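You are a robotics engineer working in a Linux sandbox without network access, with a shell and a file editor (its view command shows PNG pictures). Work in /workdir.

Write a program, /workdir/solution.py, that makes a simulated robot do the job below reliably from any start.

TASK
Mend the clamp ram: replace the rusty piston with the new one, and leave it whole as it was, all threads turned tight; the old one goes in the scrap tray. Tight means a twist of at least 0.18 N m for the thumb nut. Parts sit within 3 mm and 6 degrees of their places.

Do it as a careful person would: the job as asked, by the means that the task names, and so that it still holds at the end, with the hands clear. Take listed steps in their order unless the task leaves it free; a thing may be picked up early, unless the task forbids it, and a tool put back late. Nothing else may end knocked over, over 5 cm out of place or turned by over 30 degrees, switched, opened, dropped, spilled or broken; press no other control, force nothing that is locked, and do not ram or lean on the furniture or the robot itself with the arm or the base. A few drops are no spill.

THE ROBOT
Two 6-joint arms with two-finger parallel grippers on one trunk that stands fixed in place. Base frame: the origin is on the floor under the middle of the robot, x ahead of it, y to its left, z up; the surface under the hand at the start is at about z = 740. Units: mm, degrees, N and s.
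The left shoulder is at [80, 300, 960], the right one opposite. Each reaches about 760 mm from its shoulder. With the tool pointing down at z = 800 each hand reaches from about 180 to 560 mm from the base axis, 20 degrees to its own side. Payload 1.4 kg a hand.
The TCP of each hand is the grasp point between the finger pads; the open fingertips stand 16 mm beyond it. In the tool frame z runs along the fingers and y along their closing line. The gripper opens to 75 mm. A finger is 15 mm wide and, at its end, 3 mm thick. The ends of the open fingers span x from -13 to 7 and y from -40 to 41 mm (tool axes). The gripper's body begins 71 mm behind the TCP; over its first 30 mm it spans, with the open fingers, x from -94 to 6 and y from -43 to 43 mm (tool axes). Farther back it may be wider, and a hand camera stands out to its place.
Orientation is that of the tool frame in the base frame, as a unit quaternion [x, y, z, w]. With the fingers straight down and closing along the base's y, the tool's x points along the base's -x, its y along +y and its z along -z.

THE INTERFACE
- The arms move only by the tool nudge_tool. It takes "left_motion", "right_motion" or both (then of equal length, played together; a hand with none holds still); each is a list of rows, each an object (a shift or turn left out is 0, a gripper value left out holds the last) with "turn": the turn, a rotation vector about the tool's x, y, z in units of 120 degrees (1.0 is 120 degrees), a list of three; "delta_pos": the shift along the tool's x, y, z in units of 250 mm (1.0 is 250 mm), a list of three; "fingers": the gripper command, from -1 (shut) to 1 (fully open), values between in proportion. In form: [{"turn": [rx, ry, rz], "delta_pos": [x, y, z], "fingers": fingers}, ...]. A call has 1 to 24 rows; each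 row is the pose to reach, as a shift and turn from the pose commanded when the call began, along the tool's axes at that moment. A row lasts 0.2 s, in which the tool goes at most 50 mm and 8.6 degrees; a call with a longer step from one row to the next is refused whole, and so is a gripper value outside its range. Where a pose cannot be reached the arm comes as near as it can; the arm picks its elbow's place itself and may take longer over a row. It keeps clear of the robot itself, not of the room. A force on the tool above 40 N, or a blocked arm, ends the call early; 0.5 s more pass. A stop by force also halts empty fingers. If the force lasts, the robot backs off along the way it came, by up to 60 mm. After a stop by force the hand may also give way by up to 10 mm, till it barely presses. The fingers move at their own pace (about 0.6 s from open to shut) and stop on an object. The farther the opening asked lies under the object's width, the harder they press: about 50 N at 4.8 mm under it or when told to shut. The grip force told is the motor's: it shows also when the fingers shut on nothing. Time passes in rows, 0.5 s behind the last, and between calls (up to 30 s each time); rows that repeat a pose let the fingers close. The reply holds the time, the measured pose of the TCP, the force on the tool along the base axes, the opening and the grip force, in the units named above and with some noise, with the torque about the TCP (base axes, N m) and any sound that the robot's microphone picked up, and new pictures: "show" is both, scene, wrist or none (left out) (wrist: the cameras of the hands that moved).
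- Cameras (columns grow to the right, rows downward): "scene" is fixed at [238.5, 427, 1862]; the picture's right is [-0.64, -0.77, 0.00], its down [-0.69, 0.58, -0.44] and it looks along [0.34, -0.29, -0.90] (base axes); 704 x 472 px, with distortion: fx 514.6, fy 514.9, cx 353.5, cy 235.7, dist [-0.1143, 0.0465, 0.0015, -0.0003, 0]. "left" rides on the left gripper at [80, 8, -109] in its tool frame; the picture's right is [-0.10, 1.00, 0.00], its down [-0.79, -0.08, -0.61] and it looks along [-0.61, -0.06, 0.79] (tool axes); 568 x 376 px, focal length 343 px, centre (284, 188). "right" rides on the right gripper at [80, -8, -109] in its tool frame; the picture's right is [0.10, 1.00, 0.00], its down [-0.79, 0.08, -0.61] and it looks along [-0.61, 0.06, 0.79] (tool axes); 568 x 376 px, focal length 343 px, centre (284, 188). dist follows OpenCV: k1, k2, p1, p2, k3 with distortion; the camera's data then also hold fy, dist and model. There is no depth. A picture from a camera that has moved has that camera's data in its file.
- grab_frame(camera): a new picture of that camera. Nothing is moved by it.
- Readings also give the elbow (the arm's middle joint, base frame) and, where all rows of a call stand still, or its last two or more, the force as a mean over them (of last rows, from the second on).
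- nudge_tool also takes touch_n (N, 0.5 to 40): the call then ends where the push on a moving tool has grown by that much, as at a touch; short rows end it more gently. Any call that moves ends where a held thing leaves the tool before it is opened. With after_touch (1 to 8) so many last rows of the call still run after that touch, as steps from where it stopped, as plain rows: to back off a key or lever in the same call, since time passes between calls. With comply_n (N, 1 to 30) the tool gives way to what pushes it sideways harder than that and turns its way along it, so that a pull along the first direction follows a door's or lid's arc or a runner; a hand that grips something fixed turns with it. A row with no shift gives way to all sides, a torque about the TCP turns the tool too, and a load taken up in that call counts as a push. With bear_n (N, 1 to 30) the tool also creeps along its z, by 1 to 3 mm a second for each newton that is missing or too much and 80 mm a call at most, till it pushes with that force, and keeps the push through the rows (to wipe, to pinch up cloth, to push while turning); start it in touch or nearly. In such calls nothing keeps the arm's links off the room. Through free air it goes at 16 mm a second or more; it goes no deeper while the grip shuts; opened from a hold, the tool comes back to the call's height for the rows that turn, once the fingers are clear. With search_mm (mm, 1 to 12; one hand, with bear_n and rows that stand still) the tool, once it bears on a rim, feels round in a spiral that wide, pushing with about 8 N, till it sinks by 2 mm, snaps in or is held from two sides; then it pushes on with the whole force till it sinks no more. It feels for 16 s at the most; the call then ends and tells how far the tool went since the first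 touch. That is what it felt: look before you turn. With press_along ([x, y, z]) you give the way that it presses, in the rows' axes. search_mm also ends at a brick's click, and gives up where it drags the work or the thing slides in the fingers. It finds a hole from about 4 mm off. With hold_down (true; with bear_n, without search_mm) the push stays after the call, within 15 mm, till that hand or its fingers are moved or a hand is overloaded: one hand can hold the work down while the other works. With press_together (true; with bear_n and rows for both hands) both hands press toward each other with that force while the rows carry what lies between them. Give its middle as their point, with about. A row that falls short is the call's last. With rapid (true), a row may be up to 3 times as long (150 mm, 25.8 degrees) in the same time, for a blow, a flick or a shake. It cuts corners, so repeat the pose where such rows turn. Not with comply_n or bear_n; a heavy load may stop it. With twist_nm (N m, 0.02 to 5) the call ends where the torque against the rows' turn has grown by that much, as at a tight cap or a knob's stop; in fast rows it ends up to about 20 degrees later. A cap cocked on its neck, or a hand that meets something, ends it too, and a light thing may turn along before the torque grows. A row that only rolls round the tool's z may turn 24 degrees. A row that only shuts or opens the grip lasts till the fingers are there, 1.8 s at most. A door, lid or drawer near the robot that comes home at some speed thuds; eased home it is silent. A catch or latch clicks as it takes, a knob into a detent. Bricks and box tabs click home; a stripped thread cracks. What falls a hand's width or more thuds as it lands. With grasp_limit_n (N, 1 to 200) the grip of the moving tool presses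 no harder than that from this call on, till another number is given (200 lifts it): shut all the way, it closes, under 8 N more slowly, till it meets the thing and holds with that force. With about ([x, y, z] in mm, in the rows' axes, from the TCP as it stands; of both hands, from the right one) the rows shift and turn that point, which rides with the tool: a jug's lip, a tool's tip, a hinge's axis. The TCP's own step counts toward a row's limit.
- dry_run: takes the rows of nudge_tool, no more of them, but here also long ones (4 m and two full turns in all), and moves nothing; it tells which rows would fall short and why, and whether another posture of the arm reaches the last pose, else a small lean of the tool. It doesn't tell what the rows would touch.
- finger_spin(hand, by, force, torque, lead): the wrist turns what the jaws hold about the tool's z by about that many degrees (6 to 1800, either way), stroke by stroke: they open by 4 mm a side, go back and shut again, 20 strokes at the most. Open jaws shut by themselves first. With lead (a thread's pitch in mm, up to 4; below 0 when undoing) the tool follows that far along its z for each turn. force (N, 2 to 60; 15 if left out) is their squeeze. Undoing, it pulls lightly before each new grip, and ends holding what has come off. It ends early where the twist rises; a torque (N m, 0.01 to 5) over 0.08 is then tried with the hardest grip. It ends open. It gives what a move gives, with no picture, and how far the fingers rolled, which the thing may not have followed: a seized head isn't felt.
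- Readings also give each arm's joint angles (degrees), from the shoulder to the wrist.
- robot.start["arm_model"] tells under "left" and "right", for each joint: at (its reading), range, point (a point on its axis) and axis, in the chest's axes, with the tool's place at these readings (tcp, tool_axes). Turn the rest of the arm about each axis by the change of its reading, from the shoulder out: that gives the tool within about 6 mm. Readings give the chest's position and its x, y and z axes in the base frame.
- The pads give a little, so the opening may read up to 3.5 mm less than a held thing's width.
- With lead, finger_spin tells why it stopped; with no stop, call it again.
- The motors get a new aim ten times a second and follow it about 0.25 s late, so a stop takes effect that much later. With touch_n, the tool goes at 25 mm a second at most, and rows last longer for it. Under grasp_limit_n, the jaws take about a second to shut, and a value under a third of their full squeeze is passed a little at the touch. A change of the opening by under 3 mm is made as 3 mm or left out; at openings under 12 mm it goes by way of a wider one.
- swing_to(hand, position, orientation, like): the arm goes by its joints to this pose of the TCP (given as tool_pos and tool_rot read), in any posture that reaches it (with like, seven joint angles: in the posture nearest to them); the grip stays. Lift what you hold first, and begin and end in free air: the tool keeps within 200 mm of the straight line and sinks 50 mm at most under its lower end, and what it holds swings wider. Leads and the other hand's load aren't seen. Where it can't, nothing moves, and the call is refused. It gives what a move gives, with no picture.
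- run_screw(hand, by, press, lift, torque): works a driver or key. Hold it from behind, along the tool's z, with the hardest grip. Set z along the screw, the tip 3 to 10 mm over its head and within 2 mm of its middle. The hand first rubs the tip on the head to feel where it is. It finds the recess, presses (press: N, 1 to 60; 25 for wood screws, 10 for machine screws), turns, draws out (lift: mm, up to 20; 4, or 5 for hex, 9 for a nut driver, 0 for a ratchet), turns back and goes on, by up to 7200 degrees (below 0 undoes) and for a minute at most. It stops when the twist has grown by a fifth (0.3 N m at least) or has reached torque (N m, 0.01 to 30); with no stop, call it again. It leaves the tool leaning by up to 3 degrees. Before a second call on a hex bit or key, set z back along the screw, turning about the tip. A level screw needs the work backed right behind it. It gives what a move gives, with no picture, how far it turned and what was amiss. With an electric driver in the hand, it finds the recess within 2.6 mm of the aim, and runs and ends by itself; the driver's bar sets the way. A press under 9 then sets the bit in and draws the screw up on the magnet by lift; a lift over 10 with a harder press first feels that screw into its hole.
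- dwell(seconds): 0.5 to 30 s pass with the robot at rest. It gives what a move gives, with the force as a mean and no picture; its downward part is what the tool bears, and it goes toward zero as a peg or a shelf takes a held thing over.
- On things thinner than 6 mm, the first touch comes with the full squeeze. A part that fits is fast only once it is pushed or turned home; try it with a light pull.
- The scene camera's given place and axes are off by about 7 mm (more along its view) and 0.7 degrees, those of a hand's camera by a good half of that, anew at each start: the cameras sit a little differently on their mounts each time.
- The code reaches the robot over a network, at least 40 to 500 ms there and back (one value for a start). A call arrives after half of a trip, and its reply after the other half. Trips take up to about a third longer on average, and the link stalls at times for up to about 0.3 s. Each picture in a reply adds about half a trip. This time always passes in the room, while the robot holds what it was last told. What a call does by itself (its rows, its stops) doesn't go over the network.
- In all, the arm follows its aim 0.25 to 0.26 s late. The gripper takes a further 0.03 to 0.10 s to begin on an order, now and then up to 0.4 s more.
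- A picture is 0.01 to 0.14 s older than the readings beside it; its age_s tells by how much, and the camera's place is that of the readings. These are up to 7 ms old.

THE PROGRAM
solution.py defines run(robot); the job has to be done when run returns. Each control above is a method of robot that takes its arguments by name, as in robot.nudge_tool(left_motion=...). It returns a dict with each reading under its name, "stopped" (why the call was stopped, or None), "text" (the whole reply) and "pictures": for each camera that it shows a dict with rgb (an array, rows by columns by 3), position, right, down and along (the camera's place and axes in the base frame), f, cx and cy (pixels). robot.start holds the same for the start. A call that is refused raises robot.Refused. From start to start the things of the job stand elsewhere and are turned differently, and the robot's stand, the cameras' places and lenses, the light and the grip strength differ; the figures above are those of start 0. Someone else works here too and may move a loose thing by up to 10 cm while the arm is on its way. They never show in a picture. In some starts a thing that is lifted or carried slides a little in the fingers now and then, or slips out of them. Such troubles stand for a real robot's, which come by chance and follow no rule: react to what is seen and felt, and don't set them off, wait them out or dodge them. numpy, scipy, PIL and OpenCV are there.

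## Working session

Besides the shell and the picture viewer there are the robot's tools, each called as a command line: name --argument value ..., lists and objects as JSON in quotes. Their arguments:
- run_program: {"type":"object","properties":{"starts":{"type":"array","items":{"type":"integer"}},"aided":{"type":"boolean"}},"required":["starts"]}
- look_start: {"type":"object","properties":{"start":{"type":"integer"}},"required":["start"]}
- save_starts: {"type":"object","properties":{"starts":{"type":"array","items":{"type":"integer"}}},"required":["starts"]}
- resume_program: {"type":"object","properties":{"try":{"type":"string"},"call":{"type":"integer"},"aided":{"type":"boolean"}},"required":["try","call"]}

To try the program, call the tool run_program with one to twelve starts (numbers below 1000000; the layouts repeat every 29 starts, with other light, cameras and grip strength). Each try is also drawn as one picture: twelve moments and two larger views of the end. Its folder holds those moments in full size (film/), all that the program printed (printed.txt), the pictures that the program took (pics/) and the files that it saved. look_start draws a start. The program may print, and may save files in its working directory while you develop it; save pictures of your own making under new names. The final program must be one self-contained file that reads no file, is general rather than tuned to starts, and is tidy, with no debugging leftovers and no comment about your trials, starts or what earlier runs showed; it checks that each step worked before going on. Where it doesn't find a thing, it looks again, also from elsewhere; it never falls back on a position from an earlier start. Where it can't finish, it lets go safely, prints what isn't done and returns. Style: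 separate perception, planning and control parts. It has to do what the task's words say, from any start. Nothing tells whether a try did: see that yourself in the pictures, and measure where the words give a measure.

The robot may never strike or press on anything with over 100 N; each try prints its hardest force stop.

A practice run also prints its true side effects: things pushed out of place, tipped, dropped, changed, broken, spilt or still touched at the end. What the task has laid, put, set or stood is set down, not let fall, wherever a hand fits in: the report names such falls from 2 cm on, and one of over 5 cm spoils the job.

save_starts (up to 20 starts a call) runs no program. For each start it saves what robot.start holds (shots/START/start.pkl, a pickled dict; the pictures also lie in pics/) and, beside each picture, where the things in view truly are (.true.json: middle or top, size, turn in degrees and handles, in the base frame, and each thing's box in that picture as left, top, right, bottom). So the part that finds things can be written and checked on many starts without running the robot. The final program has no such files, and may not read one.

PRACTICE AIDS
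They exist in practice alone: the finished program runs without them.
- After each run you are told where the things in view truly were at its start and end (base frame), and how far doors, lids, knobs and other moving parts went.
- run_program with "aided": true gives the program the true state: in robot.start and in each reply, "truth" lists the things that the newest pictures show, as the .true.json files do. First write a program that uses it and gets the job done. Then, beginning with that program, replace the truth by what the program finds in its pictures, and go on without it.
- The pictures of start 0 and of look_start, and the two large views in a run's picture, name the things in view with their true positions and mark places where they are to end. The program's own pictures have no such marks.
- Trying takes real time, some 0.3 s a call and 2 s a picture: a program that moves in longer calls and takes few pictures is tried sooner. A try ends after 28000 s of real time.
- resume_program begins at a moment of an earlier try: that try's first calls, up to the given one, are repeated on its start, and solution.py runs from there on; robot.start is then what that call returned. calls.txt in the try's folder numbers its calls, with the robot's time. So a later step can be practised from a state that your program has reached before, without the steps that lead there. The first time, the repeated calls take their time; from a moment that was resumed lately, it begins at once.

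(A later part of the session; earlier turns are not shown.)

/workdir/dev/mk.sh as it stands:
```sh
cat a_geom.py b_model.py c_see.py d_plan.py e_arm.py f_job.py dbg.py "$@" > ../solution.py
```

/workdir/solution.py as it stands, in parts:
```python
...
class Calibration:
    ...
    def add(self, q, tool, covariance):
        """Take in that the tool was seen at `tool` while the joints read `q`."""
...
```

```bash
cd /workdir/dev; cat c_see.py
```

```text
# ======================================================================================================
# Perception
# ======================================================================================================

VIVID = ("blue", "red", "brass", "yellow", "ring")


def likeness(rgb, colour):
    """How well pixels match a named colour, from 0 to 1."""
    r, g, b = rgb[..., 0], rgb[..., 1], rgb[..., 2]
    total = r + g + b + 20
    if colour == "blue":
        return ramp((b - r) / total, 0.06, 0.12)
    if colour == "red":
        return ramp((r - g) / total, 0.2, 0.3)
    if colour == "ring":
        return ramp((r - 1.5 * g + 0.5 * b) / total, 0.025, 0.08)
    if colour == "yellow":
        return ramp((g - b) / total, 0.2, 0.27)
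    return ramp((g - b) / total, 0.08, 0.15) * ramp((r - b) / total, 0.1, 0.2)


class Picture:
    """One camera picture. `hidden` marks the pixels that the hand itself covers."""

    def __init__(self, data):
        self.rgb = data["rgb"]
        self.image = cv2.GaussianBlur(self.rgb.astype(np.float32), (0, 0), 0.7)
        self.focal, self.middle = data["f"], np.array([data["cx"], data["cy"]]) - 0.5
        axes = Rotation.from_matrix(np.c_[data["right"], data["down"], data["along"]]).as_matrix()
        self.told_pose = pose(axes, data["position"])
        self.lens, self.hidden = data.get("dist"), np.zeros(self.rgb.shape[:2], np.uint8)
        self.camera, self.q, self.sighted = None, None, False

    def pixels(self, points):
        flat = points[..., :2] / np.maximum(points[..., 2:], 1)
        if self.lens is not None:
            square = np.minimum((flat ** 2).sum(-1, keepdims=True), 1.5)
            flat = flat * (1 + self.lens[0] * square + self.lens[1] * square ** 2)
        return self.focal * flat + self.middle

    def rays(self, pixels):
        return np.c_[(pixels - self.middle) / self.focal, np.ones(len(pixels))]

    def sample(self, pixels, image=None):
        return cv2.remap(self.image if image is None else image, pixels[..., 0].astype(np.float32),
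                         pixels[..., 1].astype(np.float32), cv2.INTER_LINEAR, borderMode=cv2.BORDER_REPLICATE)

    def shows(self, pixels, border=4):
        height, width = self.hidden.shape
        inside = ((pixels > border) & (pixels < [width - 1 - border, height - 1 - border])).all(1)
        inside[inside] = self.hidden[pixels[inside, 1].astype(int), pixels[inside, 0].astype(int)] == 0
        return inside

    def hide_hand(self, mount, opening):
        view = inverse(mount)
        for side in (1, -1):
            outline = np.vstack([[[6, 26, -75]], FINGER, [[-80, 2, -70], [6, 2, -75]]]) + [0, opening / 2, 0]
            cv2.fillPoly(self.hidden, [np.int32(np.round(self.pixels(apply(view, outline * [1, side, 1]))))], 1)
        body = [[8, -90, -57], [8, 90, -57], [8, 90, -90], [8, -90, -90]]
        cv2.fillPoly(self.hidden, [np.int32(self.pixels(apply(view, body)))], 1)
        self.hidden = cv2.dilate(self.hidden, cv2.getStructuringElement(cv2.MORPH_ELLIPSE, (9, 9)))


def cast(bodies, rays):
    """Depth and face (three numbers a solid, -1 for none) that rays meet. Bodies: (solids, pose in the camera)."""
    depth, face, number = np.full(len(rays), np.inf), np.full(len(rays), -1), 0
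    for solids, T in bodies:
        origin, local = inverse(T)[:3, 3], rays @ T[:3, :3]
        for solid in solids:
            d, f = solid.entry(origin, local)
            nearer = d < depth
            depth[nearer], face[nearer] = d[nearer], 3 * number + f[nearer]
            number += 1
    return depth, face


def colours_of(bodies, faces):
    return np.array([solid.colour for solids, _ in bodies for solid in solids] + ["none"])[faces // 3]


def normals(picture, points, tangents):
    along = picture.pixels(points + 0.1 * tangents) - picture.pixels(points)
    size = np.linalg.norm(along, axis=1) + 1e-9
    return np.c_[-along[:, 1], along[:, 0]] / size[:, None], size > 0.02 * picture.focal / points[:, 2]


def visible_edges(picture, targets, others, gap):
    """The targets' edge points in view: place, normal in the picture, and the colours on either side."""
    points, tangents, owners, number = [], [], [], 0
    for solids, T in targets:
        for solid in solids:
            if not solid.blind:
                p, t = solid.edges(inverse(T)[:3, 3], gap)
                points.append(apply(T, p))
                tangents.append(t @ T[:3, :3].T)
                owners.append(np.full(len(p), number))
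            number += 1
    points, tangents, owners = np.vstack(points), np.vstack(tangents), np.concatenate(owners)
    keep = points[:, 2] > 30
    keep[keep] = picture.shows(picture.pixels(points[keep]))
    points, owners = points[keep], owners[keep]
    normal, usable = normals(picture, points, tangents[keep])
    probes = np.vstack([picture.pixels(points) + step * normal for step in (0, -0.4, 0.4, -2.2, 2.2)])
    depth, face = (a.reshape(5, -1) for a in cast(targets + others, picture.rays(probes)))
    keep = (usable & (depth[0] > points[:, 2] - 0.7) & (face[1] != face[2]) & (face[1] == face[3])
            & (face[2] == face[4]) & ((face[1] // 3 == owners) | (face[2] // 3 == owners)))
    return points[keep], normal[keep], colours_of(targets + others, face[1:3, keep])


def seek_edges(picture, pixels, normal, colours, reach):
    """Offset along each normal to the likeliest edge within `reach` pixels, and how much it is trusted."""
    steps = np.arange(-reach - 2.5, reach + 2.6, 0.5)
    line = pixels[:, None] + steps[None, :, None] * normal[:, None]
    aside = np.c_[normal[:, 1], -normal[:, 0]][:, None]
    profile = (picture.sample(line - aside) + picture.sample(line) + picture.sample(line + aside)) / 3
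    slope = np.linalg.norm(profile[:, 2:] - profile[:, :-2], axis=2)
    before, after, steps = profile[:, 1:-9], profile[:, 9:-1], steps[5:-5]
    left, peak, right = slope[:, 3:-5], slope[:, 4:-4], slope[:, 5:-3]
    trust = np.where((colours[0] == "finger")[:, None], ramp(after.sum(2) - before.sum(2), 10, 40), 1.0)
    for colour in VIVID:
        first, second = (colours[0] == colour)[:, None], (colours[1] == colour)[:, None]
        if first.any() or second.any():
            a, b = likeness(before, colour), likeness(after, colour)
            trust *= np.where(first, a, 1 - 0.8 * a * second) * np.where(second, b, 1 - 0.8 * b * first)
    merit = np.minimum(peak, 25) ** 0.7 * trust * np.exp(-0.5 * (steps / reach) ** 2)
    merit *= (peak >= left) & (peak > right) & (peak > 4)
    best = np.arange(len(pixels)), merit.argmax(1)
    offset = steps[best[1]] + 0.25 * (left - right)[best] / np.minimum((left - 2 * peak + right)[best], -1e-6)
    weight = (merit[best] > 0) * trust[best] * ramp(peak[best], 3, 14)
    return np.where(weight > 0, offset, 0), weight


class Fit:
    """Result of an edge fit: the correction (in the camera's frame), and how much of the outline supports it."""

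    def __init__(self, correction, found, sought, covariance):
        self.correction, self.found, self.covariance = correction, found, covariance
        self.share = found / max(sought, 1)


def fit_edges(picture, edges_at, frame, sigma, reaches, start=None):
    """Move edges onto the picture's. `edges_at(correction)` lists them; `sigma` is the leeway along `frame`'s axes."""
    x = np.zeros(6) if start is None else np.array(start, float)
    prior = np.linalg.inv(sigma if np.ndim(sigma) == 2 else np.diag(np.square(sigma)))
    found, sought, information = 0, 0, prior
    for reach in reaches:
        now = frame @ twist_pose(x)
        points, normal, colours = edges_at(now @ inverse(frame))
        if len(points) < 8:
            found = 0
            break
        offset, weight = seek_edges(picture, picture.pixels(points), normal, colours, reach)
        depth = points[:, 2:]
        gradient = np.c_[normal, -(normal * points[:, :2] / depth).sum(1)] * picture.focal / depth
        J = np.c_[gradient @ frame[:3, :3], np.radians(np.cross(points - now[:3, 3], gradient)) @ frame[:3, :3]]
        step = np.zeros(6)
        for scale in (0.6, 0.5, 0.35, 0.25, 0.25, 0.25):
            miss = offset - J @ step
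            w = weight / (1 + (miss / max(scale * reach, 0.7)) ** 2) ** 2 * min(1.0, (3 / reach) ** 2)
            information = J.T @ (J * w[:, None]) + prior
            step = np.linalg.solve(information, J.T @ (w * offset) - prior @ x)
        x = np.r_[x[:3] + step[:3], turn_vector(turn(step[3:]) @ turn(x[3:]))]
        found, sought = int(((np.abs(offset - J @ step) < 0.9) & (weight > 0.2)).sum()), len(points)
    return Fit(frame @ twist_pose(x) @ inverse(frame), found, sought, np.linalg.inv(information))


def fit_bodies(picture, targets, others, frame, sigma, reaches=(8, 5, 3, 2, 2), start=None, gap=2.5):
    """Fit the targets as one rigid group; the others only hide them."""
    def edges_at(correction):
        return visible_edges(picture, [(solids, correction @ T) for solids, T in targets], others, gap)
    return fit_edges(picture, edges_at, frame, sigma, reaches, start)


def colour_shift(picture, targets, others, reach):
    """The shift in the picture (pixels) at which the targets' colours match it best."""
    cell = 4
    height, width = np.array(picture.hidden.shape) // cell
    u, v = np.meshgrid(np.arange(width) * cell + 1.5, np.arange(height) * cell + 1.5)
    _, face = cast(targets + others, picture.rays(np.c_[u.ravel(), v.ravel()]))
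    face[face // 3 >= sum(len(solids) for solids, _ in targets)] = -1
    colours = colours_of(targets, face).reshape(u.shape)
    small = cv2.resize(picture.image, (width, height), interpolation=cv2.INTER_AREA)
    shown = 1 - cv2.resize(picture.hidden, (width, height), interpolation=cv2.INTER_NEAREST)
    pad = reach // cell
    merit = -1e-3 * np.hypot(*np.mgrid[-pad:pad + 1, -pad:pad + 1])
    for colour, worth in (("blue", 1), ("red", 3), ("brass", 1), ("yellow", 1)):
        if (colours == colour).sum() > 3:
            seen = np.pad((likeness(small, colour) - 0.4) * shown, pad).astype(np.float32)
            merit += worth * cv2.matchTemplate(seen, (colours == colour).astype(np.float32), cv2.TM_CCORR)
    row, column = np.unravel_index(merit.argmax(), merit.shape)
    return np.array([column - pad, row - pad]) * float(cell)


def candidates(picture, bodies, region, yaws=(0,), cell=3.0):
    """Where upright bodies may stand, by the colours of their tops: (score, pose), the best first.

    `region` gives the corners (low x, low y, high x, high y) and the level of the ground to be searched.
    """
    x, y = np.meshgrid(np.arange(region[0], region[2], cell), np.arange(region[1], region[3], cell))
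    view, scores, count = inverse(picture.camera), np.zeros((len(yaws),) + x.shape, np.float32), 0
    for solid, T in ((solid, T) for solids, T in bodies for solid in solids):
        if solid.colour not in VIVID or solid.blind:
            continue
        top = solid.centre[2] + solid.half[2]
        pixels = picture.pixels(apply(view, np.dstack([x, y, np.full(x.shape, region[4] + T[2, 3] + top)])))
        seen = picture.sample(pixels, likeness(picture.image, solid.colour).astype(np.float32))
        seen *= picture.shows(pixels.reshape(-1, 2), 0).reshape(x.shape)
        steps = int((length(solid.half[:2]) + length(apply(T, solid.centre)[:2]) + 35) / cell)
        u, v = np.meshgrid(*[np.arange(-steps, steps + 1) * cell] * 2)
        for score, yaw in zip(scores, yaws):
            points = apply(inverse(pose(turn([0, 0, yaw])) @ T), np.c_[u.ravel(), v.ravel(), 0 * u.ravel()])
            points[:, 2] = top
            distance = solid.distance(points).reshape(u.shape)
            inside, around = distance < 0.1, (distance > 15) & (distance < 35)
            score += cv2.filter2D(seen, -1, inside / inside.sum() - around / around.sum())
        count += 1
    best = scores.max(0) / count
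    peaks = np.argwhere((best == cv2.dilate(best, np.ones((15, 15)))) & (best > 0.08))
    found = [(best[i, j], pose(turn([0, 0, yaws[scores[:, i, j].argmax()]]), (x[i, j], y[i, j], region[4])))
             for i, j in peaks]
    return sorted(found, key=lambda candidate: -candidate[0])[:5]


def colour_share(picture, points, bodies, colours):
    """The share of these ground points, as far as they are in view, that show one of the colours; else None."""
    points = apply(inverse(picture.camera), points)
    pixels = picture.pixels(points)
    shown = picture.shows(pixels) & (cast(in_view(picture, bodies), picture.rays(pixels))[0] > points[:, 2])
    if shown.sum() < len(points) / 5:
        return None
    rgb = picture.sample(pixels[shown][None])[0]
    return float(np.max([likeness(rgb, colour) for colour in colours], axis=0).mean())


def find_mount(picture, mount, opening):
    """Where the camera really sits on the hand, from the outline of the fingers. Returns it with the fit."""
    t = np.array([0.15, 0.38, 0.62, 0.85])[:, None]
    line = np.vstack([a + (b - a) * t for a, b in zip(FINGER, FINGER[1:])]) + [0, opening / 2, 0]
    along = np.repeat(np.diff(FINGER, axis=0), len(t), axis=0)
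    points = np.vstack([line, line * [1, -1, 1]])
    tangents = np.vstack([along, -along * [1, -1, 1]])
    tangents /= np.linalg.norm(tangents, axis=1)[:, None]
    view = inverse(mount)

    shape = np.zeros(picture.hidden.shape, np.float32)
    for half in np.split(picture.pixels(apply(view, points)), 2):
        cv2.fillPoly(shape, [np.int32(half)], 1)
    shape -= cv2.GaussianBlur(shape, (0, 0), 5)
    shape[int(picture.middle[1]) + 80:] = 0
    darkness = np.pad(-np.log(picture.image.mean(2) + 10), 36, mode="edge")
    merit = cv2.matchTemplate(darkness, shape - shape.mean(), cv2.TM_CCORR)
    row, column = np.unravel_index(merit.argmax(), merit.shape)
    start = np.r_[column - 36, row - 36, 0, 0, 0, 0] * view[2, 3] / picture.focal

    def edges_at(correction):
        T = correction @ view
        p = apply(T, points)
        keep = picture.shows(picture.pixels(p)) & (picture.pixels(p)[:, 1] < picture.middle[1] + 110)
        return p[keep], normals(picture, p, tangents @ T[:3, :3].T)[0][keep], np.full((2, keep.sum()), "finger")
    fit = fit_edges(picture, edges_at, np.eye(4), [12, 12, 12, 0.9, 0.9, 0.9], (12, 8, 6, 4, 3, 2, 2), start)
    return inverse(fit.correction @ view), fit


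def in_view(picture, bodies):
    view = inverse(picture.camera)
    return [(solids, view @ T) for solids, T in bodies]


def finger_bodies(tool, opening):
    """The fingers of a hand as solids, to hide what lies behind them from another camera."""
    return [([block(half_x, 4 + half_x / 4, top - 20, top, "dark", (7 - half_x, side * (opening / 2 + 3 + half_x / 4)))
              for side in (1, -1) for half_x, top in ((13, 17), (22, -3), (31, -23), (40, -43))], tool)]


def fit_camera(picture, ram, others, mount, roughly):
    """Correct the picture's camera pose by the ram's outline. Returns the fit, or None where it is not seen."""
    view, targets, others = inverse(picture.camera), in_view(picture, ram), in_view(picture, others)
    frame = pose(view[:3, :3], inverse(mount)[:3, 3])
    fit = None if roughly else fit_bodies(picture, targets, others, frame, [4, 4, 4, 1, 1, 1])
    middle = apply(view, [[0, 0, 60]])
    if (fit is None or fit.share < 0.5) and picture.shows(picture.pixels(middle), 30)[0]:
        shift = np.r_[colour_shift(picture, targets, others, 100 if roughly else 40), 0] * middle[0, 2] / picture.focal
        wide = fit_bodies(picture, targets, others, frame, [20, 20, 20, 4, 4, 4], (14, 10, 7, 5, 3, 2, 2),
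                          np.r_[frame[:3, :3].T @ shift, 0, 0, 0])
        fit = wide if fit is None or wide.found > 1.1 * fit.found else fit
    if fit is not None: dbg_fit('ram', picture, fit, targets)  # DBG
    if fit is None or fit.share < 0.45 or fit.found < 80:
        return None
    picture.camera = picture.camera @ inverse(fit.correction)
    return fit


def fit_part(picture, part, guess, others, frame, sigma, reaches=(8, 5, 3, 2, 2)):
    """A part's pose near a guess, and the fit. `sigma` is its leeway along the axes of `frame`."""
    target = in_view(picture, [(part.solids, guess)])
    fit = fit_bodies(picture, target, in_view(picture, others), inverse(picture.camera) @ frame, sigma, reaches,
                     gap=1.5 if part.radius < 30 else 2.5)
    dbg_fit(part.name, picture, fit, target)  # DBG
    return picture.camera @ fit.correction @ target[0][1], fit


def fit_standing(picture, part, guess, others):
    """The pose of a part that stands near a guess on level ground, or None where it is not there."""
    best = None
    for shift in ((0, 0), (8, 0), (-8, 0), (0, 9), (0, -9)):
        start = shifted(guess, (picture.camera[:3, :2] @ shift) * [1, 1, 0])
        found, fit = fit_part(picture, part, start, others, pose(p=start[:3, 3]),
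                              [10, 10, 2, 0.7, 0.7, 1 if part.is_round else 10], (12, 8, 5, 3, 2, 2))
        if best is None or fit.found > best[1].found:
            best = found, fit
        if fit.share > 0.7:
            break
    found, fit = best
    return pose(turn([0, 0, heading_of(found)]), found[:3, 3]) if fit.share > 0.5 and fit.found > 15 else None


def fit_level(picture, part, levels, others):
    """How far above its seat a part on the ram is, near one of these levels; None where it is not there."""
    guesses = [shifted(part.seat, level * UP) for level in levels]
    fits = [fit_part(picture, part, guess, others, guess, [1, 1, 3, 1, 1, 1], (5, 3, 2, 2)) for guess in guesses]
    found, fit = max(fits, key=lambda pair: pair[1].found)
    return found[2, 3] - part.seat[2, 3] if fit.share > 0.5 and fit.found > 15 else None
```

```bash
cd /workdir/dev; cat d_plan.py
```

```text
# ======================================================================================================
# Planning
# ======================================================================================================

JOINTS = [0, 1, 3, 4, 5, 6]
JERK = np.array([0.07, 0.1, 0.17, 0.17, 0.15, 0.15])
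SAFE_LEVEL = PISTON_HEIGHT + 20


class Kinematics:
    """The arm as its motors read it, in the base frame."""

    def __init__(self, start, hand):
        model, chest = start["arm_model"][hand], pose(np.array(start["chest axes"]).T, start["chest position"])
        self.rest = np.array(model["at"])[JOINTS]
        self.low, self.high = np.array(model["range"])[JOINTS].T
        self.low[2] += 25
        self.points = apply(chest, np.array(model["point"])[JOINTS])
        axes = np.array(model["axis"])[JOINTS] @ chest[:3, :3].T
        self.axes = axes / np.linalg.norm(axes, axis=1)[:, None]
        self.tool = chest @ pose(Rotation.from_matrix(np.array(model["tool_axes"]).T).as_matrix(), model["tcp"])

    def chain(self, q):
        """Tool pose, and its change (mm and degrees) for each degree of each joint."""
        R, p, points, axes = np.eye(3), np.zeros(3), np.empty((6, 3)), np.empty((6, 3))
        for i in range(6):
            points[i], axes[i] = R @ self.points[i] + p, R @ self.axes[i]
            R = R @ turn(self.axes[i] * (q[i] - self.rest[i]))
            p = points[i] - R @ self.points[i]
        T = pose(R, p) @ self.tool
        return T, np.vstack([np.radians(np.cross(axes, T[:3, 3] - points)).T, axes.T])

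    def forward(self, q):
        return self.chain(q)[0]

    def refine(self, q, T):
        """The joint angles that agree best with rounded readings of them and of the tool's pose."""
        now, J = self.chain(q)
        return q + np.linalg.solve(J.T @ J + np.eye(6), J.T @ difference(T, now))

    def guess(self, T):
        """Joint angles of the usual elbow-up posture, roughly."""
        reach = T[:3, 3] - 200 * T[:3, 2] - 44 * T[:3, 0] - self.points[0]
        bearing = np.degrees(np.arctan2(reach[1], reach[0]))
        q = self.rest.copy()
        q[0] = bearing * self.axes[0, 2]
        q[5] = np.clip(wrap(heading_of(T[:, 1:]) - 90 - bearing) * self.axes[5, 2], -110, 110)
        return q

    def solve(self, T, q=None, offsets=0.0):
        """Joint readings for a tool pose, and what is left of the error."""
        q, weight, last = np.array(self.guess(T) if q is None else q, float), np.array([1, 1, 1, 3.5, 3.5, 3.5]), np.inf
        for _ in range(40):
            now, J = self.chain(q + offsets)
            error, J = difference(T, now) * weight, J * weight[:, None]
            if length(error) < 0.01 or abs(last - length(error)) < 0.002:
                break
            last = length(error)
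            step = np.linalg.solve(J.T @ J + 0.02 * np.eye(6), J.T @ error)
            q = np.clip(q + step * min(1, 25 / np.abs(step).max()), self.low, self.high)
        return q, length(error)


class Calibration:
    """The arm as it truly stands in the ram's frame, kept by a Kalman filter over sightings of the ram.

    Its state: the joints' offsets, the base's pose, the joints' play, and an error of the last sighting's
    surroundings that fades with distance. `slack` tells on which side of its play each joint lies.
    """

    LOCAL = np.array([0.5, 0.5, 0.5, 0.15, 0.15, 0.15])
    SIGMA = np.r_[2, 2, 2, 3, 3, 3, 30, 30, 15, 1, 1, 5, np.full(6, 0.05), LOCAL]

    def __init__(self, kinematics, base):
        self.kinematics, self.nominal, self.slack = kinematics, base, np.zeros(6)
        self.x = np.r_[np.zeros(12), 0.12, 0.04, 0.02, 0.05, 0.06, 0.06, np.zeros(6)]
        self.covariance, self.seen_at, self.sightings = np.diag(self.SIGMA ** 2), base, 0

    @property
    def base(self):
        return twist_pose(self.x[6:12]) @ self.nominal

    def follow(self, q, path):
        """Take in that the motors went from `q` through these postures."""
        for step in np.diff([q] + list(path), axis=0):
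            self.slack = np.clip(self.slack + step / 0.12, -1, 1)

    def jolt(self):
        """Allow for the ram having shifted in its nest."""
        self.covariance[[6, 7, 11], [6, 7, 11]] += np.array([0.7, 0.7, 0.5]) ** 2

    def nearness(self, T):
        apart = difference(T, self.seen_at)
        return np.exp(-(length(apart[:3]) / 150) ** 2 - (length(apart[3:]) / 60) ** 2)

    def plain(self, q, x):
        return twist_pose(x[6:12]) @ self.nominal @ self.kinematics.forward(q + x[:6] - x[12:18] * self.slack)

    def forward(self, q):
        T = self.plain(q, self.x)
        return moved(T, self.x[18:] * self.nearness(T))

    def add(self, q, tool, covariance):
        """Take in that the tool was seen at `tool` while the joints read `q`."""
        keep = np.r_[np.ones(18), np.full(6, 0.9 * self.nearness(tool))]
        prior = self.x = self.x * keep
        P = self.covariance * np.outer(keep, keep) + np.diag((1 - keep ** 2) * self.SIGMA ** 2)
        for _ in range(3):
            now = moved(self.plain(q, self.x), self.x[18:])
            H = np.array([difference(moved(self.plain(q, x), x[18:]), now) for x in self.x + np.eye(24) / 100]).T * 100
            gain = P @ H.T @ np.linalg.inv(H @ P @ H.T + covariance + np.diag((self.LOCAL / 4) ** 2))
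            self.x = prior + gain @ (difference(tool, now) + H @ (self.x - prior))
        self.covariance, self.seen_at, self.sightings = P - gain @ H @ P, tool, self.sightings + 1

    def solve(self, T, q=None):
        """Joint readings that put the tool at T, and their margin to the limits (below 0: out of reach)."""
        goal = inverse(self.base) @ moved(T, -self.x[18:] * self.nearness(T))
        q, error = self.kinematics.solve(goal, q, self.x[:6] - self.x[12:18] * self.slack)
        margin = np.minimum(q - self.kinematics.low, self.kinematics.high - q).min()
        return q, (margin if error < 0.3 else -error)


@functools.lru_cache(None)
def hand_points(opening):
    """Points on the hand's surface, in the tool frame."""
    points = []
    for z in np.r_[np.arange(16, -33, -4), -40, -48, -56, -64]:
        back = np.interp(z, np.r_[-70, FINGER[:8:-1, 2]], np.r_[-80, FINGER[:8:-1, 0]])
        thickness = np.interp(z, FINGER[:8, 2], FINGER[:8, 1])
        for x in np.linspace(back, 6, int((6 - back) / (5 if z > -33 else 12)) + 2):
            points += [(x, side * (opening / 2 + y), z) for side in (1, -1) for y in (0, thickness)]
    for low, high in (((-94, -55, -101), (6, 55, -71)), ((-80, -35, -240), (-8, 35, -101)),
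                      ((52, -32, -136), (106, 32, -90)), ((6, -15, -150), (52, 15, -115))):
        grid = np.meshgrid(*[np.linspace(a, b, int((b - a) / 22) + 2) for a, b in zip(low, high)])
        points += list(np.stack(grid, -1).reshape(-1, 3))
    return np.array(points, float)


def clearance(points, bodies):
    """Least distance of points from the board and from the bodies."""
    least = points[:, 2].min()
    for solids, T in bodies:
        local = apply(inverse(T), points)
        local = local[np.linalg.norm(local - [0, 0, 50], axis=1) < 135 + min(least, 60)]
        if len(local):
            least = min([least] + [solid.distance(local).min() for solid in solids])
    return least


def holds(part, lean):
    """The ways to hold a part with the fingers leaning so far from its axis: its poses in the tool frame."""
    return [inverse(pose(R, part.grip_height * UP - R @ PINCH))
            for R in (hand_axes(heading, lean) for heading in ((90,) if part.is_round else (90, -90)))]


def room_for(part):
    return min(FULL_OPENING, part.width + 22)


def best_stance(model, part, hold, place, rise, bodies, any_turn=False):
    """The easiest tool pose that has a held part at `place` and can lift it by `rise`: (cost, pose), or None."""
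    options = []
    for spin in range(0, 360, 15) if part.is_round or any_turn else (0,):
        tool = place @ pose(turn([0, 0, spin])) @ inverse(hold)
        if tool[2, 2] > 0.2:
            continue
        q, margin = model.solve(tool)
        if margin > 2:
            margin = min(margin, model.solve(shifted(tool, rise * UP), q)[1])
        if margin > 2:
            options.append((12 / min(margin, 12) + abs(q[5]) / 90 + abs(q[4] - 90) / 60, tool))
    best = None
    for cost, tool in sorted(options, key=lambda option: option[0]):
        if best is not None and best[0] < cost + 1:
            break
        points = apply(tool, hand_points(room_for(part)))
        gap = min(clearance(points + height * UP, bodies) for height in (0, 20, 45))
        body = clearance(points[hand_points(room_for(part))[:, 2] < -35], bodies)
        cost += 8 / min(gap, 8) + 3 * (1 - min(body, 30) / 30) if gap > 1.5 and body > 8 else np.inf
        if cost < (np.inf if best is None else best[0]):
            best = cost, tool
    return best


def best_grasp(models, scene, part, goal, rise):
    """Hand, hold and tool pose to take a part with, such that it can also be put at `goal`; or None."""
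    bodies, best = scene.bodies(but=part), None
    upright = tilt_of(part.pose) < 20
    for lean in (0, 8, 16, 24, 32, 40, 50, 60) if upright else (50, 60, 70, 80, 90, -50, -65, -80):
        if best is not None and best[0] < 5 + abs(lean) / 8:
            break
        for hand, model in models.items():
            for hold in holds(part, lean):
                take = best_stance(model, part, hold, part.pose, max(part.guided * part.seated + 20, 50), bodies)
                put = take and (best_stance(model, part, hold, goal, rise + 15, bodies) if goal is not None else take)
                if put and (best is None or take[0] + put[0] + abs(lean) / 8 < best[0]):
                    best = take[0] + put[0] + abs(lean) / 8, hand, hold, take[1]
    return best and best[1:]


def parking_places(model, scene, part, hold):
    """Free spots on the board where a held part can be stood: tool poses, the best first."""
    taken, shoulder = scene.bodies(but=part), apply(model.base, model.kinematics.points[0])
    x, y = np.meshgrid(*[np.arange(-half + 40, half - 39, 20) for half in BOARD.half[:2]])
    spots = np.c_[x.ravel(), y.ravel(), 0 * x.ravel()] + BOARD.centre * [1, 1, 0]
    room = np.full(len(spots), np.inf)
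    for solids, T in taken:
        for solid in solids:
            local = apply(inverse(T), spots) * [1, 1, 0] + solid.centre * UP
            room = np.minimum(room, solid.distance(local) - min(0.3 * (solid.centre[2] + solid.half[2]), 25))
    room -= part.radius
    reach = np.linalg.norm((spots - shoulder)[:, :2], axis=1)
    cost = np.maximum(0, 35 - room) * 2 + np.maximum(0, np.abs(reach - 320) - 50) / 3 + np.hypot(*spots.T[:2]) / 8
    for i in np.argsort(cost):
        if room[i] > 12 and cost[i] < 130:
            stance = best_stance(model, part, hold, pose(p=spots[i]), 60, taken, any_turn=True)
            if stance:
                yield stance[1]


def best_strokes(models, scene, nut):
    """Hand and tool poses for the longest stroke round a nut, anticlockwise; or None."""
    bodies, best = scene.bodies(but=nut), None
    for lean in (16, 8, 0, 24):
        hold = holds(nut, lean)[0]
        for hand, model in models.items():
            run, last = [], None
            for spin in range(0, 720, 10):
                if spin < 360:
                    tool = nut.seat @ pose(turn([0, 0, spin])) @ inverse(hold)
                    q, margin = model.solve(tool)
                    usable = margin > 3 and clearance(apply(tool, hand_points(nut.width + 11)), bodies) > 2
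                    run.append((usable, q, tool))
            count = 0
            for i in range(72):
                usable, q, tool = run[i % 36]
                count = (count + 1 if last is not None and np.abs(q - last).max() < 30 else 1) if usable else 0
                last = q
                merit = count - lean / 6
                if count > 4 and (best is None or merit > best[0]):
                    best = merit, hand, [run[k % 36][2] for k in range(i + 1 - count, i + 1)]
    return best and best[1:]


def viewpoint(model, target, distance, swing=0.0):
    """A posture from which the hand's camera looks at `target` from about that distance."""
    away = target[:2] - apply(model.base, model.kinematics.points[0])[:2]
    bearing = np.degrees(np.arctan2(away[1], away[0]))
    for lean in (0, 10, 20, 30, 40, 50):
        R = hand_axes(bearing + swing, lean)
        tool = pose(R, target - R @ (np.array([80, 0, -109]) + distance * np.array([-0.5, 0, 0.866])))
        q, margin = model.solve(tool)
        if margin > 3:
            break
    return tool


def sideline(model, target, side, other):
    """A tool pose from which the camera sees `target` from its arm's side, clear of the `other` hand's points."""
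    for distance, swing, lean in itertools.product((370, 410, 450, 500), (90, 75, 60), (25, 35, 45)):
        R = hand_axes(heading_of(model.base) - side * swing, lean)
        tool = pose(R, target - R @ (np.array([80, 0, -109]) + distance * np.array([-0.5, 0, 0.866])))
        points = apply(tool, hand_points(75))
        if points[:, 2].min() > SAFE_LEVEL and cdist(points, other).min() > 55 and model.solve(tool)[1] > 3:
            return tool
    return None


def straight(model, q, goal):
    """Postures on the straight way from a posture to a tool pose."""
    start, path = model.forward(q), []
    way = difference(goal, start)
    count = int(max(length(way[:3]) / 12, length(way[3:]) / 5)) + 1
    for i in range(1, count + 1):
        q = model.solve(moved(start, way * i / count), q)[0]
        path.append(q)
    return path


def gentlest_step(J, miss):
    """A joint step that takes up a small miss with few joints, since each joint that moves does so with a jerk."""
    options = []
    for used in itertools.product((0, 1), repeat=6):
        A = J * used
        step = np.linalg.solve(A.T @ A + 0.02 * np.eye(6), A.T @ miss)
        options.append((length(miss - A @ step) ** 2 + length(A * JERK) ** 2 if any(used) else np.inf, step))
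    return min(options, key=lambda option: option[0])[1]


def wiggle(model, q, goal, centre, radius, swing):
    """Postures that carry a held part once round a small circle and swing it about its upright, back to `goal`."""
    path = []
    for t in np.linspace(0, 1, 13)[1:]:
        size, angle = min(1, 6 * t, 8 * (1 - t)), 2 * np.pi * 1.25 * t + 5 * radius
        x = size * np.array([radius * np.cos(angle), radius * np.sin(angle), 0, 0, 0, swing * np.sin(4 * np.pi * t)])
        q = model.solve(moved(pose(p=centre), x) @ pose(p=-centre) @ goal, q)[0]
        path.append(q)
    return path


def route(model, q, goal, points, bodies):
    """Postures that lead up, across at a safe height, and down to `goal`. `points` outline the hand and its load."""
    start, end = model.forward(q), model.solve(goal)[0]
    for level in np.arange(SAFE_LEVEL, SAFE_LEVEL + 161, 20):
        up, down = (straight(model, posture, shifted(T, UP * max(0, level - apply(T, points)[:, 2].min())))
                    for posture, T in ((q, start), (end, goal)))
        count = int(np.abs(down[-1] - up[-1]).max() / 3) + 2
        across = list(np.linspace(up[-1], down[-1], count)[1:])
        outlines = (apply(model.forward(posture), points) for posture in across[::2])
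        if all(p[:, 2].min() > SAFE_LEVEL - 8 and clearance(p, bodies) > 14 for p in outlines):
            break
    return up + across + down[-2::-1] + [end]
```

```bash
cd /workdir/dev; cat e_arm.py dbg.py x0.py x1.py; nproc
```

```text
# ======================================================================================================
# Control
# ======================================================================================================


class Setback(Exception):
    """A step did not work; the job looks again and goes on from what it finds."""


class Arm:
    """One arm, moved in the ram's frame.

    The joints are soft and have friction. So the posture commanded (`aim`) leads the one wanted (`want`) by DRAG,
    to the `side` on which each joint last moved, and a part is pressed by wanting it beyond what it touches.
    """

    DRAG = np.array([0.2, 0.5, 0.25, 0.25, 0.25, 0.2])

    def __init__(self, robot, hand):
        self.robot, self.hand = robot, hand
        self.kinematics = Kinematics(robot.start, hand)
        self.model = Calibration(self.kinematics, pose(p=-BOARD_LEVEL * UP))
        self.mount, self.part, self.hold, self.doubt = MOUNT[hand], None, None, None
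        self.take(robot.start)
        self.aim, self.want, self.side = self.q, self.q, np.zeros(6)

    def take(self, reply):
        """Keep the readings of a reply."""
        name, self.reply = self.hand + "_", reply
        read = pose(Rotation.from_quat(reply[name + "tool_rot"]).as_matrix(), reply[name + "tool_pos"])
        self.q = self.kinematics.refine(np.array(reply[name + "joint angles"])[JOINTS], read)
        self.opening, self.squeeze = reply[name + "grip_width"], reply[name + "grip_force"]
        self.force = self.model.base[:3, :3] @ reply[name + "contact_force"]
        self.torque = self.model.base[:3, :3] @ reply[name + "torque"]

    @property
    def tool(self):
        return self.model.forward(self.q)

    @property
    def load(self):
        """Where the held part is."""
        return self.tool @ self.hold

    @property
    def lag(self):
        """How far the tool is from where it is wanted."""
        return difference(self.tool, self.model.forward(self.want))

    def send(self, aims, opening=None, **options):
        """Command joint postures, a row each."""
        start, rows = inverse(self.kinematics.forward(self.aim)), []
        for aim in aims:
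            step = start @ self.kinematics.forward(aim)
            rows.append({"turn": (turn_vector(step[:3, :3]) / 120).tolist(), "delta_pos": (step[:3, 3] / 250).tolist()})
            if opening is not None:
                rows[-1]["fingers"] = float(np.clip(2 * opening / FULL_OPENING - 1, -1, 1))
        try:
            self.take(self.robot.nudge_tool(**{self.hand + "_motion": rows}, **options))
            stop = self.reply["stopped"] or next((key for key in self.reply if "out of reach" in key), None)
        except self.robot.Refused as refusal:
            stop = str(refusal)
        self.aim = aims[-1]
        dbg_call(self, 'nudge', options, opening, len(rows))  # DBG
        if stop:
            self.aim, self.want, self.side = self.q, self.q, np.zeros(6)
        if self.part and self.opening < 4:
            raise Setback(f"the {self.part.name} slipped out of the fingers")
        if stop:
            raise Setback(f"the {self.hand} arm was stopped ({stop})")

    def play(self, postures, opening=None, free=True, **options):
        """Take the joints through these postures, a row each.

        What is left over after a `free` move is put down to sag, and the next move starts from where the arm is.
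        """
        for first in range(0, len(postures), 24):
            aims, before = [], self.q
            for q in postures[first:first + 24]:
                self.side = self.side + (np.sign(q - self.want) - self.side) * ramp(np.abs(q - self.want), 0.01, 0.1)
                self.want = q
                aims.append(q + self.DRAG * self.side)
            self.send(aims, opening, **options)
            self.model.follow(before, np.array(postures[first:first + 24]) + self.q - self.want)
        if free:
            self.accept()

    def accept(self):
        """Take the present posture as the one that was meant."""
        self.side = np.clip(self.side + np.clip((self.want - self.q) / 2, -0.1, 0.1) / self.DRAG, -1.5, 1.5)
        self.want, self.aim = self.q, self.q + self.DRAG * self.side

    def relax(self):
        """Take back the push on what the tool touches."""
        self.want = self.q
        self.send(np.linspace(self.aim, self.q + self.DRAG * self.side, 3)[1:])

    def spaced(self, path, pace, sweep=6.0):
        """Postures along a path of postures, at most `pace` mm and `sweep` degrees a row, easing in and out."""
        path = np.array([self.want] + list(path))
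        poses = [self.kinematics.forward(q) for q in path]
        steps = [difference(b, a) for a, b in zip(poses, poses[1:])]
        cost = np.array([max(length(s[:3]) / pace, length(s[3:]) / sweep, np.abs(d).max() / (sweep + 1), 1e-3)
                         for s, d in zip(steps, np.diff(path, axis=0))])
        marks = np.r_[0, np.cumsum(cost)]
        count = int(np.ceil(marks[-1])) + (2 if marks[-1] > 1.5 else 0)
        speeds = np.minimum(1, np.minimum(np.arange(1, count + 1), np.arange(count, 0, -1)) / 3)
        at = np.cumsum(speeds) / speeds.sum() * marks[-1]
        return list(np.array([np.interp(at, marks, joint) for joint in path.T]).T)

    def go(self, goal, opening=None, pace=20, free=True):
        """Move the tool straight to a pose."""
        self.play(self.spaced(straight(self.model, self.want, goal), pace), opening, free)

    def rise(self, height, pace=10, free=True):
        self.go(shifted(self.model.forward(self.want), height * UP), pace=pace, free=free)

    def grip(self, opening):
        self.play([self.want] * 2, opening, free=False)

    def check_grip(self, part):
        if not 0.7 * part.width < self.opening < part.width + 3:
            raise Setback(f"the fingers missed the {part.name}")

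    def tool_for(self, place):
        """The tool pose that has the held part at `place`; a round part keeps its present turn."""
        if self.part.is_round:
            place = pose(turn(np.degrees(np.cross(self.load[:3, 2], UP))) @ self.load[:3, :3], place[:3, 3])
        return place @ inverse(self.hold)

    def wiggle(self, radius, swing):
        goal = self.model.forward(self.want)
        self.play(wiggle(self.model, self.want, goal, self.load[:3, 3], radius, swing), free=False)

    def sweep(self, tools, level, opening):
        """Open or shut the fingers, then turn the hand quickly through the tool poses, raised by `level`."""
        path = [self.want]
        for tool in tools:
            path.append(self.model.solve(shifted(tool, level * UP), path[-1])[0])
        self.play([path[1]] * 2 + path[3:-1:2] + [path[-1]] * (1 + (opening == 0)), opening, free=False, rapid=True)
        if opening:
            if length(self.lag[:3]) > 9:
                raise Setback("the fingers met something")
            self.accept()

    def settle(self, goal, point, slack, tries=6):
        """Work the joints through their friction till the tool's `point` is where `goal` has it.

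        `slack` is what may be left sideways, in height, in tilt and in heading.
        """
        at, weight, pushed = pose(p=point), 1 / np.array(slack)[[0, 0, 1, 2, 2, 3]], np.zeros(3)
        for attempt in range(tries + 1):
            miss = difference(goal @ at, self.tool @ at)
            dbg('      settle', miss)  # DBG
            pushed += miss[:3] * (attempt > 0)
            miss *= weight
            if max(length(miss[:2]), abs(miss[2]), length(miss[3:5]), abs(miss[5])) < 1:
                return True
            if attempt == tries or length(pushed) > 18:
                return False
            J = np.array([difference(self.model.forward(q) @ at, self.tool @ at) for q in self.q + np.eye(6)]).T
            self.play(self.spaced([self.want + gentlest_step(J * weight[:, None], miss)], 10))

    def picture(self):
        picture = Picture(self.robot.grab_frame(camera=self.hand)["pictures"][self.hand])
        self.q = picture.q = self.kinematics.solve(picture.told_pose @ inverse(MOUNT[self.hand]), self.q)[0]
        picture.hide_hand(self.mount, self.opening)
        picture.camera = self.tool @ self.mount
        dbg_picture(self, picture)  # DBG
        return picture


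import pickle,os,sys,time
np.set_printoptions(suppress=True,linewidth=220,precision=2)
DBG={'calls':0,'pics':[],'verbose':1,'truth':None}
def dbg(*a):
    print(*[round(float(x),2) if isinstance(x,(float,np.floating)) else x for x in a])
def dbg_call(arm,what,options,opening,n):
    r=arm.reply
    DBG.setdefault('log',[]).append((DBG['calls'],arm.hand,arm.want,arm.side,arm.q,r['stopped'],options,n,arm.force,arm.torque,arm.opening,arm.model.slack))
    extra={k:v for k,v in r.items() if not(k.startswith(('left_','right_','chest','stopped in')) or k in('text','pictures','truth','time','stopped') or 'allow' in k)}
    if DBG['verbose'] or r['stopped'] or extra:
        dbg(f"[{DBG['calls']}]",r['time'],arm.hand[0],what,n,options or '',np.ravel(opening)[-1] if opening is not None else '','p',np.round(arm.tool[:3,3],1),'F',np.round(arm.force,1),'Tz',arm.torque[2],'w',arm.opening,arm.squeeze,(r['stopped'] or '')[:90],extra or '')
def dbg_picture(arm,p):
    p.n=DBG['calls'];DBG['pics'].append({'n':p.n,'hand':arm.hand,'opening':arm.opening,'mount':arm.mount,'camera':p.camera,'q':p.q,'fits':[],'truth':DBG['truth']})
def dbg_fit(name,p,fit,targets):
    if DBG['pics']: DBG['pics'][-1]['fits'].append((name,[([(s.is_round,s.centre,s.half,s.colour,s.blind) for s in so],fit.correction@T) for so,T in targets],fit.share,fit.found))
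    dbg(f"[{DBG['calls']}]   fit",name,fit.share,fit.found,np.sqrt(np.diag(fit.covariance)))
class Spy:
    def __init__(s,r): s.r=r;s.start=r.start;s.Refused=r.Refused
    def __getattr__(s,n):
        f=getattr(s.r,n)
        def g(**k):
            o=f(**k)
            if n!='dry_run': DBG['calls']+=1
            if 'truth' in o: DBG['truth']=o['truth']
            return o
        return g
def dbg_save():
    pickle.dump(DBG['pics'],open('pics.pkl','wb'));pickle.dump(DBG.get('log'),open('log.pkl','wb'))
def truth(name):
    return [(np.array(t['centre']),t['yaw'],t['tilt']) for t in DBG['truth'] if t['name']==name]
class _P(pickle.Pickler):
    def persistent_id(s,o):
        if isinstance(o,Spy): return 'robot'
        if isinstance(o,type) and globals().get(o.__name__) is o and o.__module__==Spy.__module__: return 'c:'+o.__name__
        if isinstance(o,list):
            for k in('BARREL','HEAD','NUT','PAD','OLD_PISTON','NEW_PISTON','TRAY'):
                if globals().get(k) is o: return 'c:'+k
def dbg_checkpoint(name,state):
    _P(open(f'ck_{name}.pkl','wb')).dump((DBG['calls'],DBG['truth'],state));print('CHECKPOINT',name,'call',DBG['calls'])
def dbg_restore(robot,run,name):
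    import glob
    class U(pickle.Unpickler):
        def persistent_load(s,p): return robot if p=='robot' else globals()[p[2:]]
    DBG['calls'],DBG['truth'],state=U(open(glob.glob(f'/workdir/runs/{run}*/ck_{name}.pkl')[0],'rb')).load();return state
def dbg_true(job,part):
    if not DBG['truth'] or part.pose is None: return
    B=DBG.setdefault('c',truth('ram barrel')[0][0]*[1,1,0]+752*UP if truth('ram barrel') else None)
    if B is None: del DBG['c'];return
    mine=apply(part.pose,[0,0,part.height/2]);T=truth(part.name.replace('left ','').replace('right ',''))
    if T:
        t=min(T,key=lambda t:length(t[0]-B-mine));dbg('      true',part.name,t[0]-B,t[1],t[2],'mine',np.round(mine,1),heading_of(part.pose),tilt_of(part.pose))
def run(robot):
    robot=Spy(robot);DBG['truth']=robot.start.get('truth')
    try: exp(robot)
    finally: dbg_save()
def exp(robot):
    Job(robot).do()
2
```

```bash
cd /workdir/dev; sh mk.sh x0.py x1.py; python3 -c "import ast;ast.parse(open('../solution.py').read())"; python3 - <<'E'
import ast,builtins
src=open('/workdir/solution.py').read()
t=ast.parse(src)
defined=set(dir(builtins))
for n in ast.walk(t):
    if isinstance(n,(ast.FunctionDef,ast.ClassDef)): defined.add(n.name)
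    if isinstance(n,ast.Name) and isinstance(n.ctx,ast.Store): defined.add(n.id)
    if isinstance(n,ast.arg): defined.add(n.arg)
    if isinstance(n,ast.alias): defined.add((n.asname or n.name).split('.')[0])
    if isinstance(n,ast.ExceptHandler) and n.name: defined.add(n.name)
print({n.id for n in ast.walk(t) if isinstance(n,ast.Name) and n.id not in defined})
meth={n.name for n in ast.walk(t) if isinstance(n,ast.FunctionDef)}|{n.attr for n in ast.walk(t) if isinstance(n,ast.Attribute) and isinstance(n.ctx,ast.Store)}
print({n.attr for n in ast.walk(t) if isinstance(n,ast.Attribute) and isinstance(n.value,ast.Name) and n.value.id in('self','arm','part','nut','model','scene','picture','fit','holder','other','tray') and n.attr not in meth})
E
```

```text
set()
{'ATTEMPTS', 'SIGMA', 'LOCAL', 'DRAG'}
```

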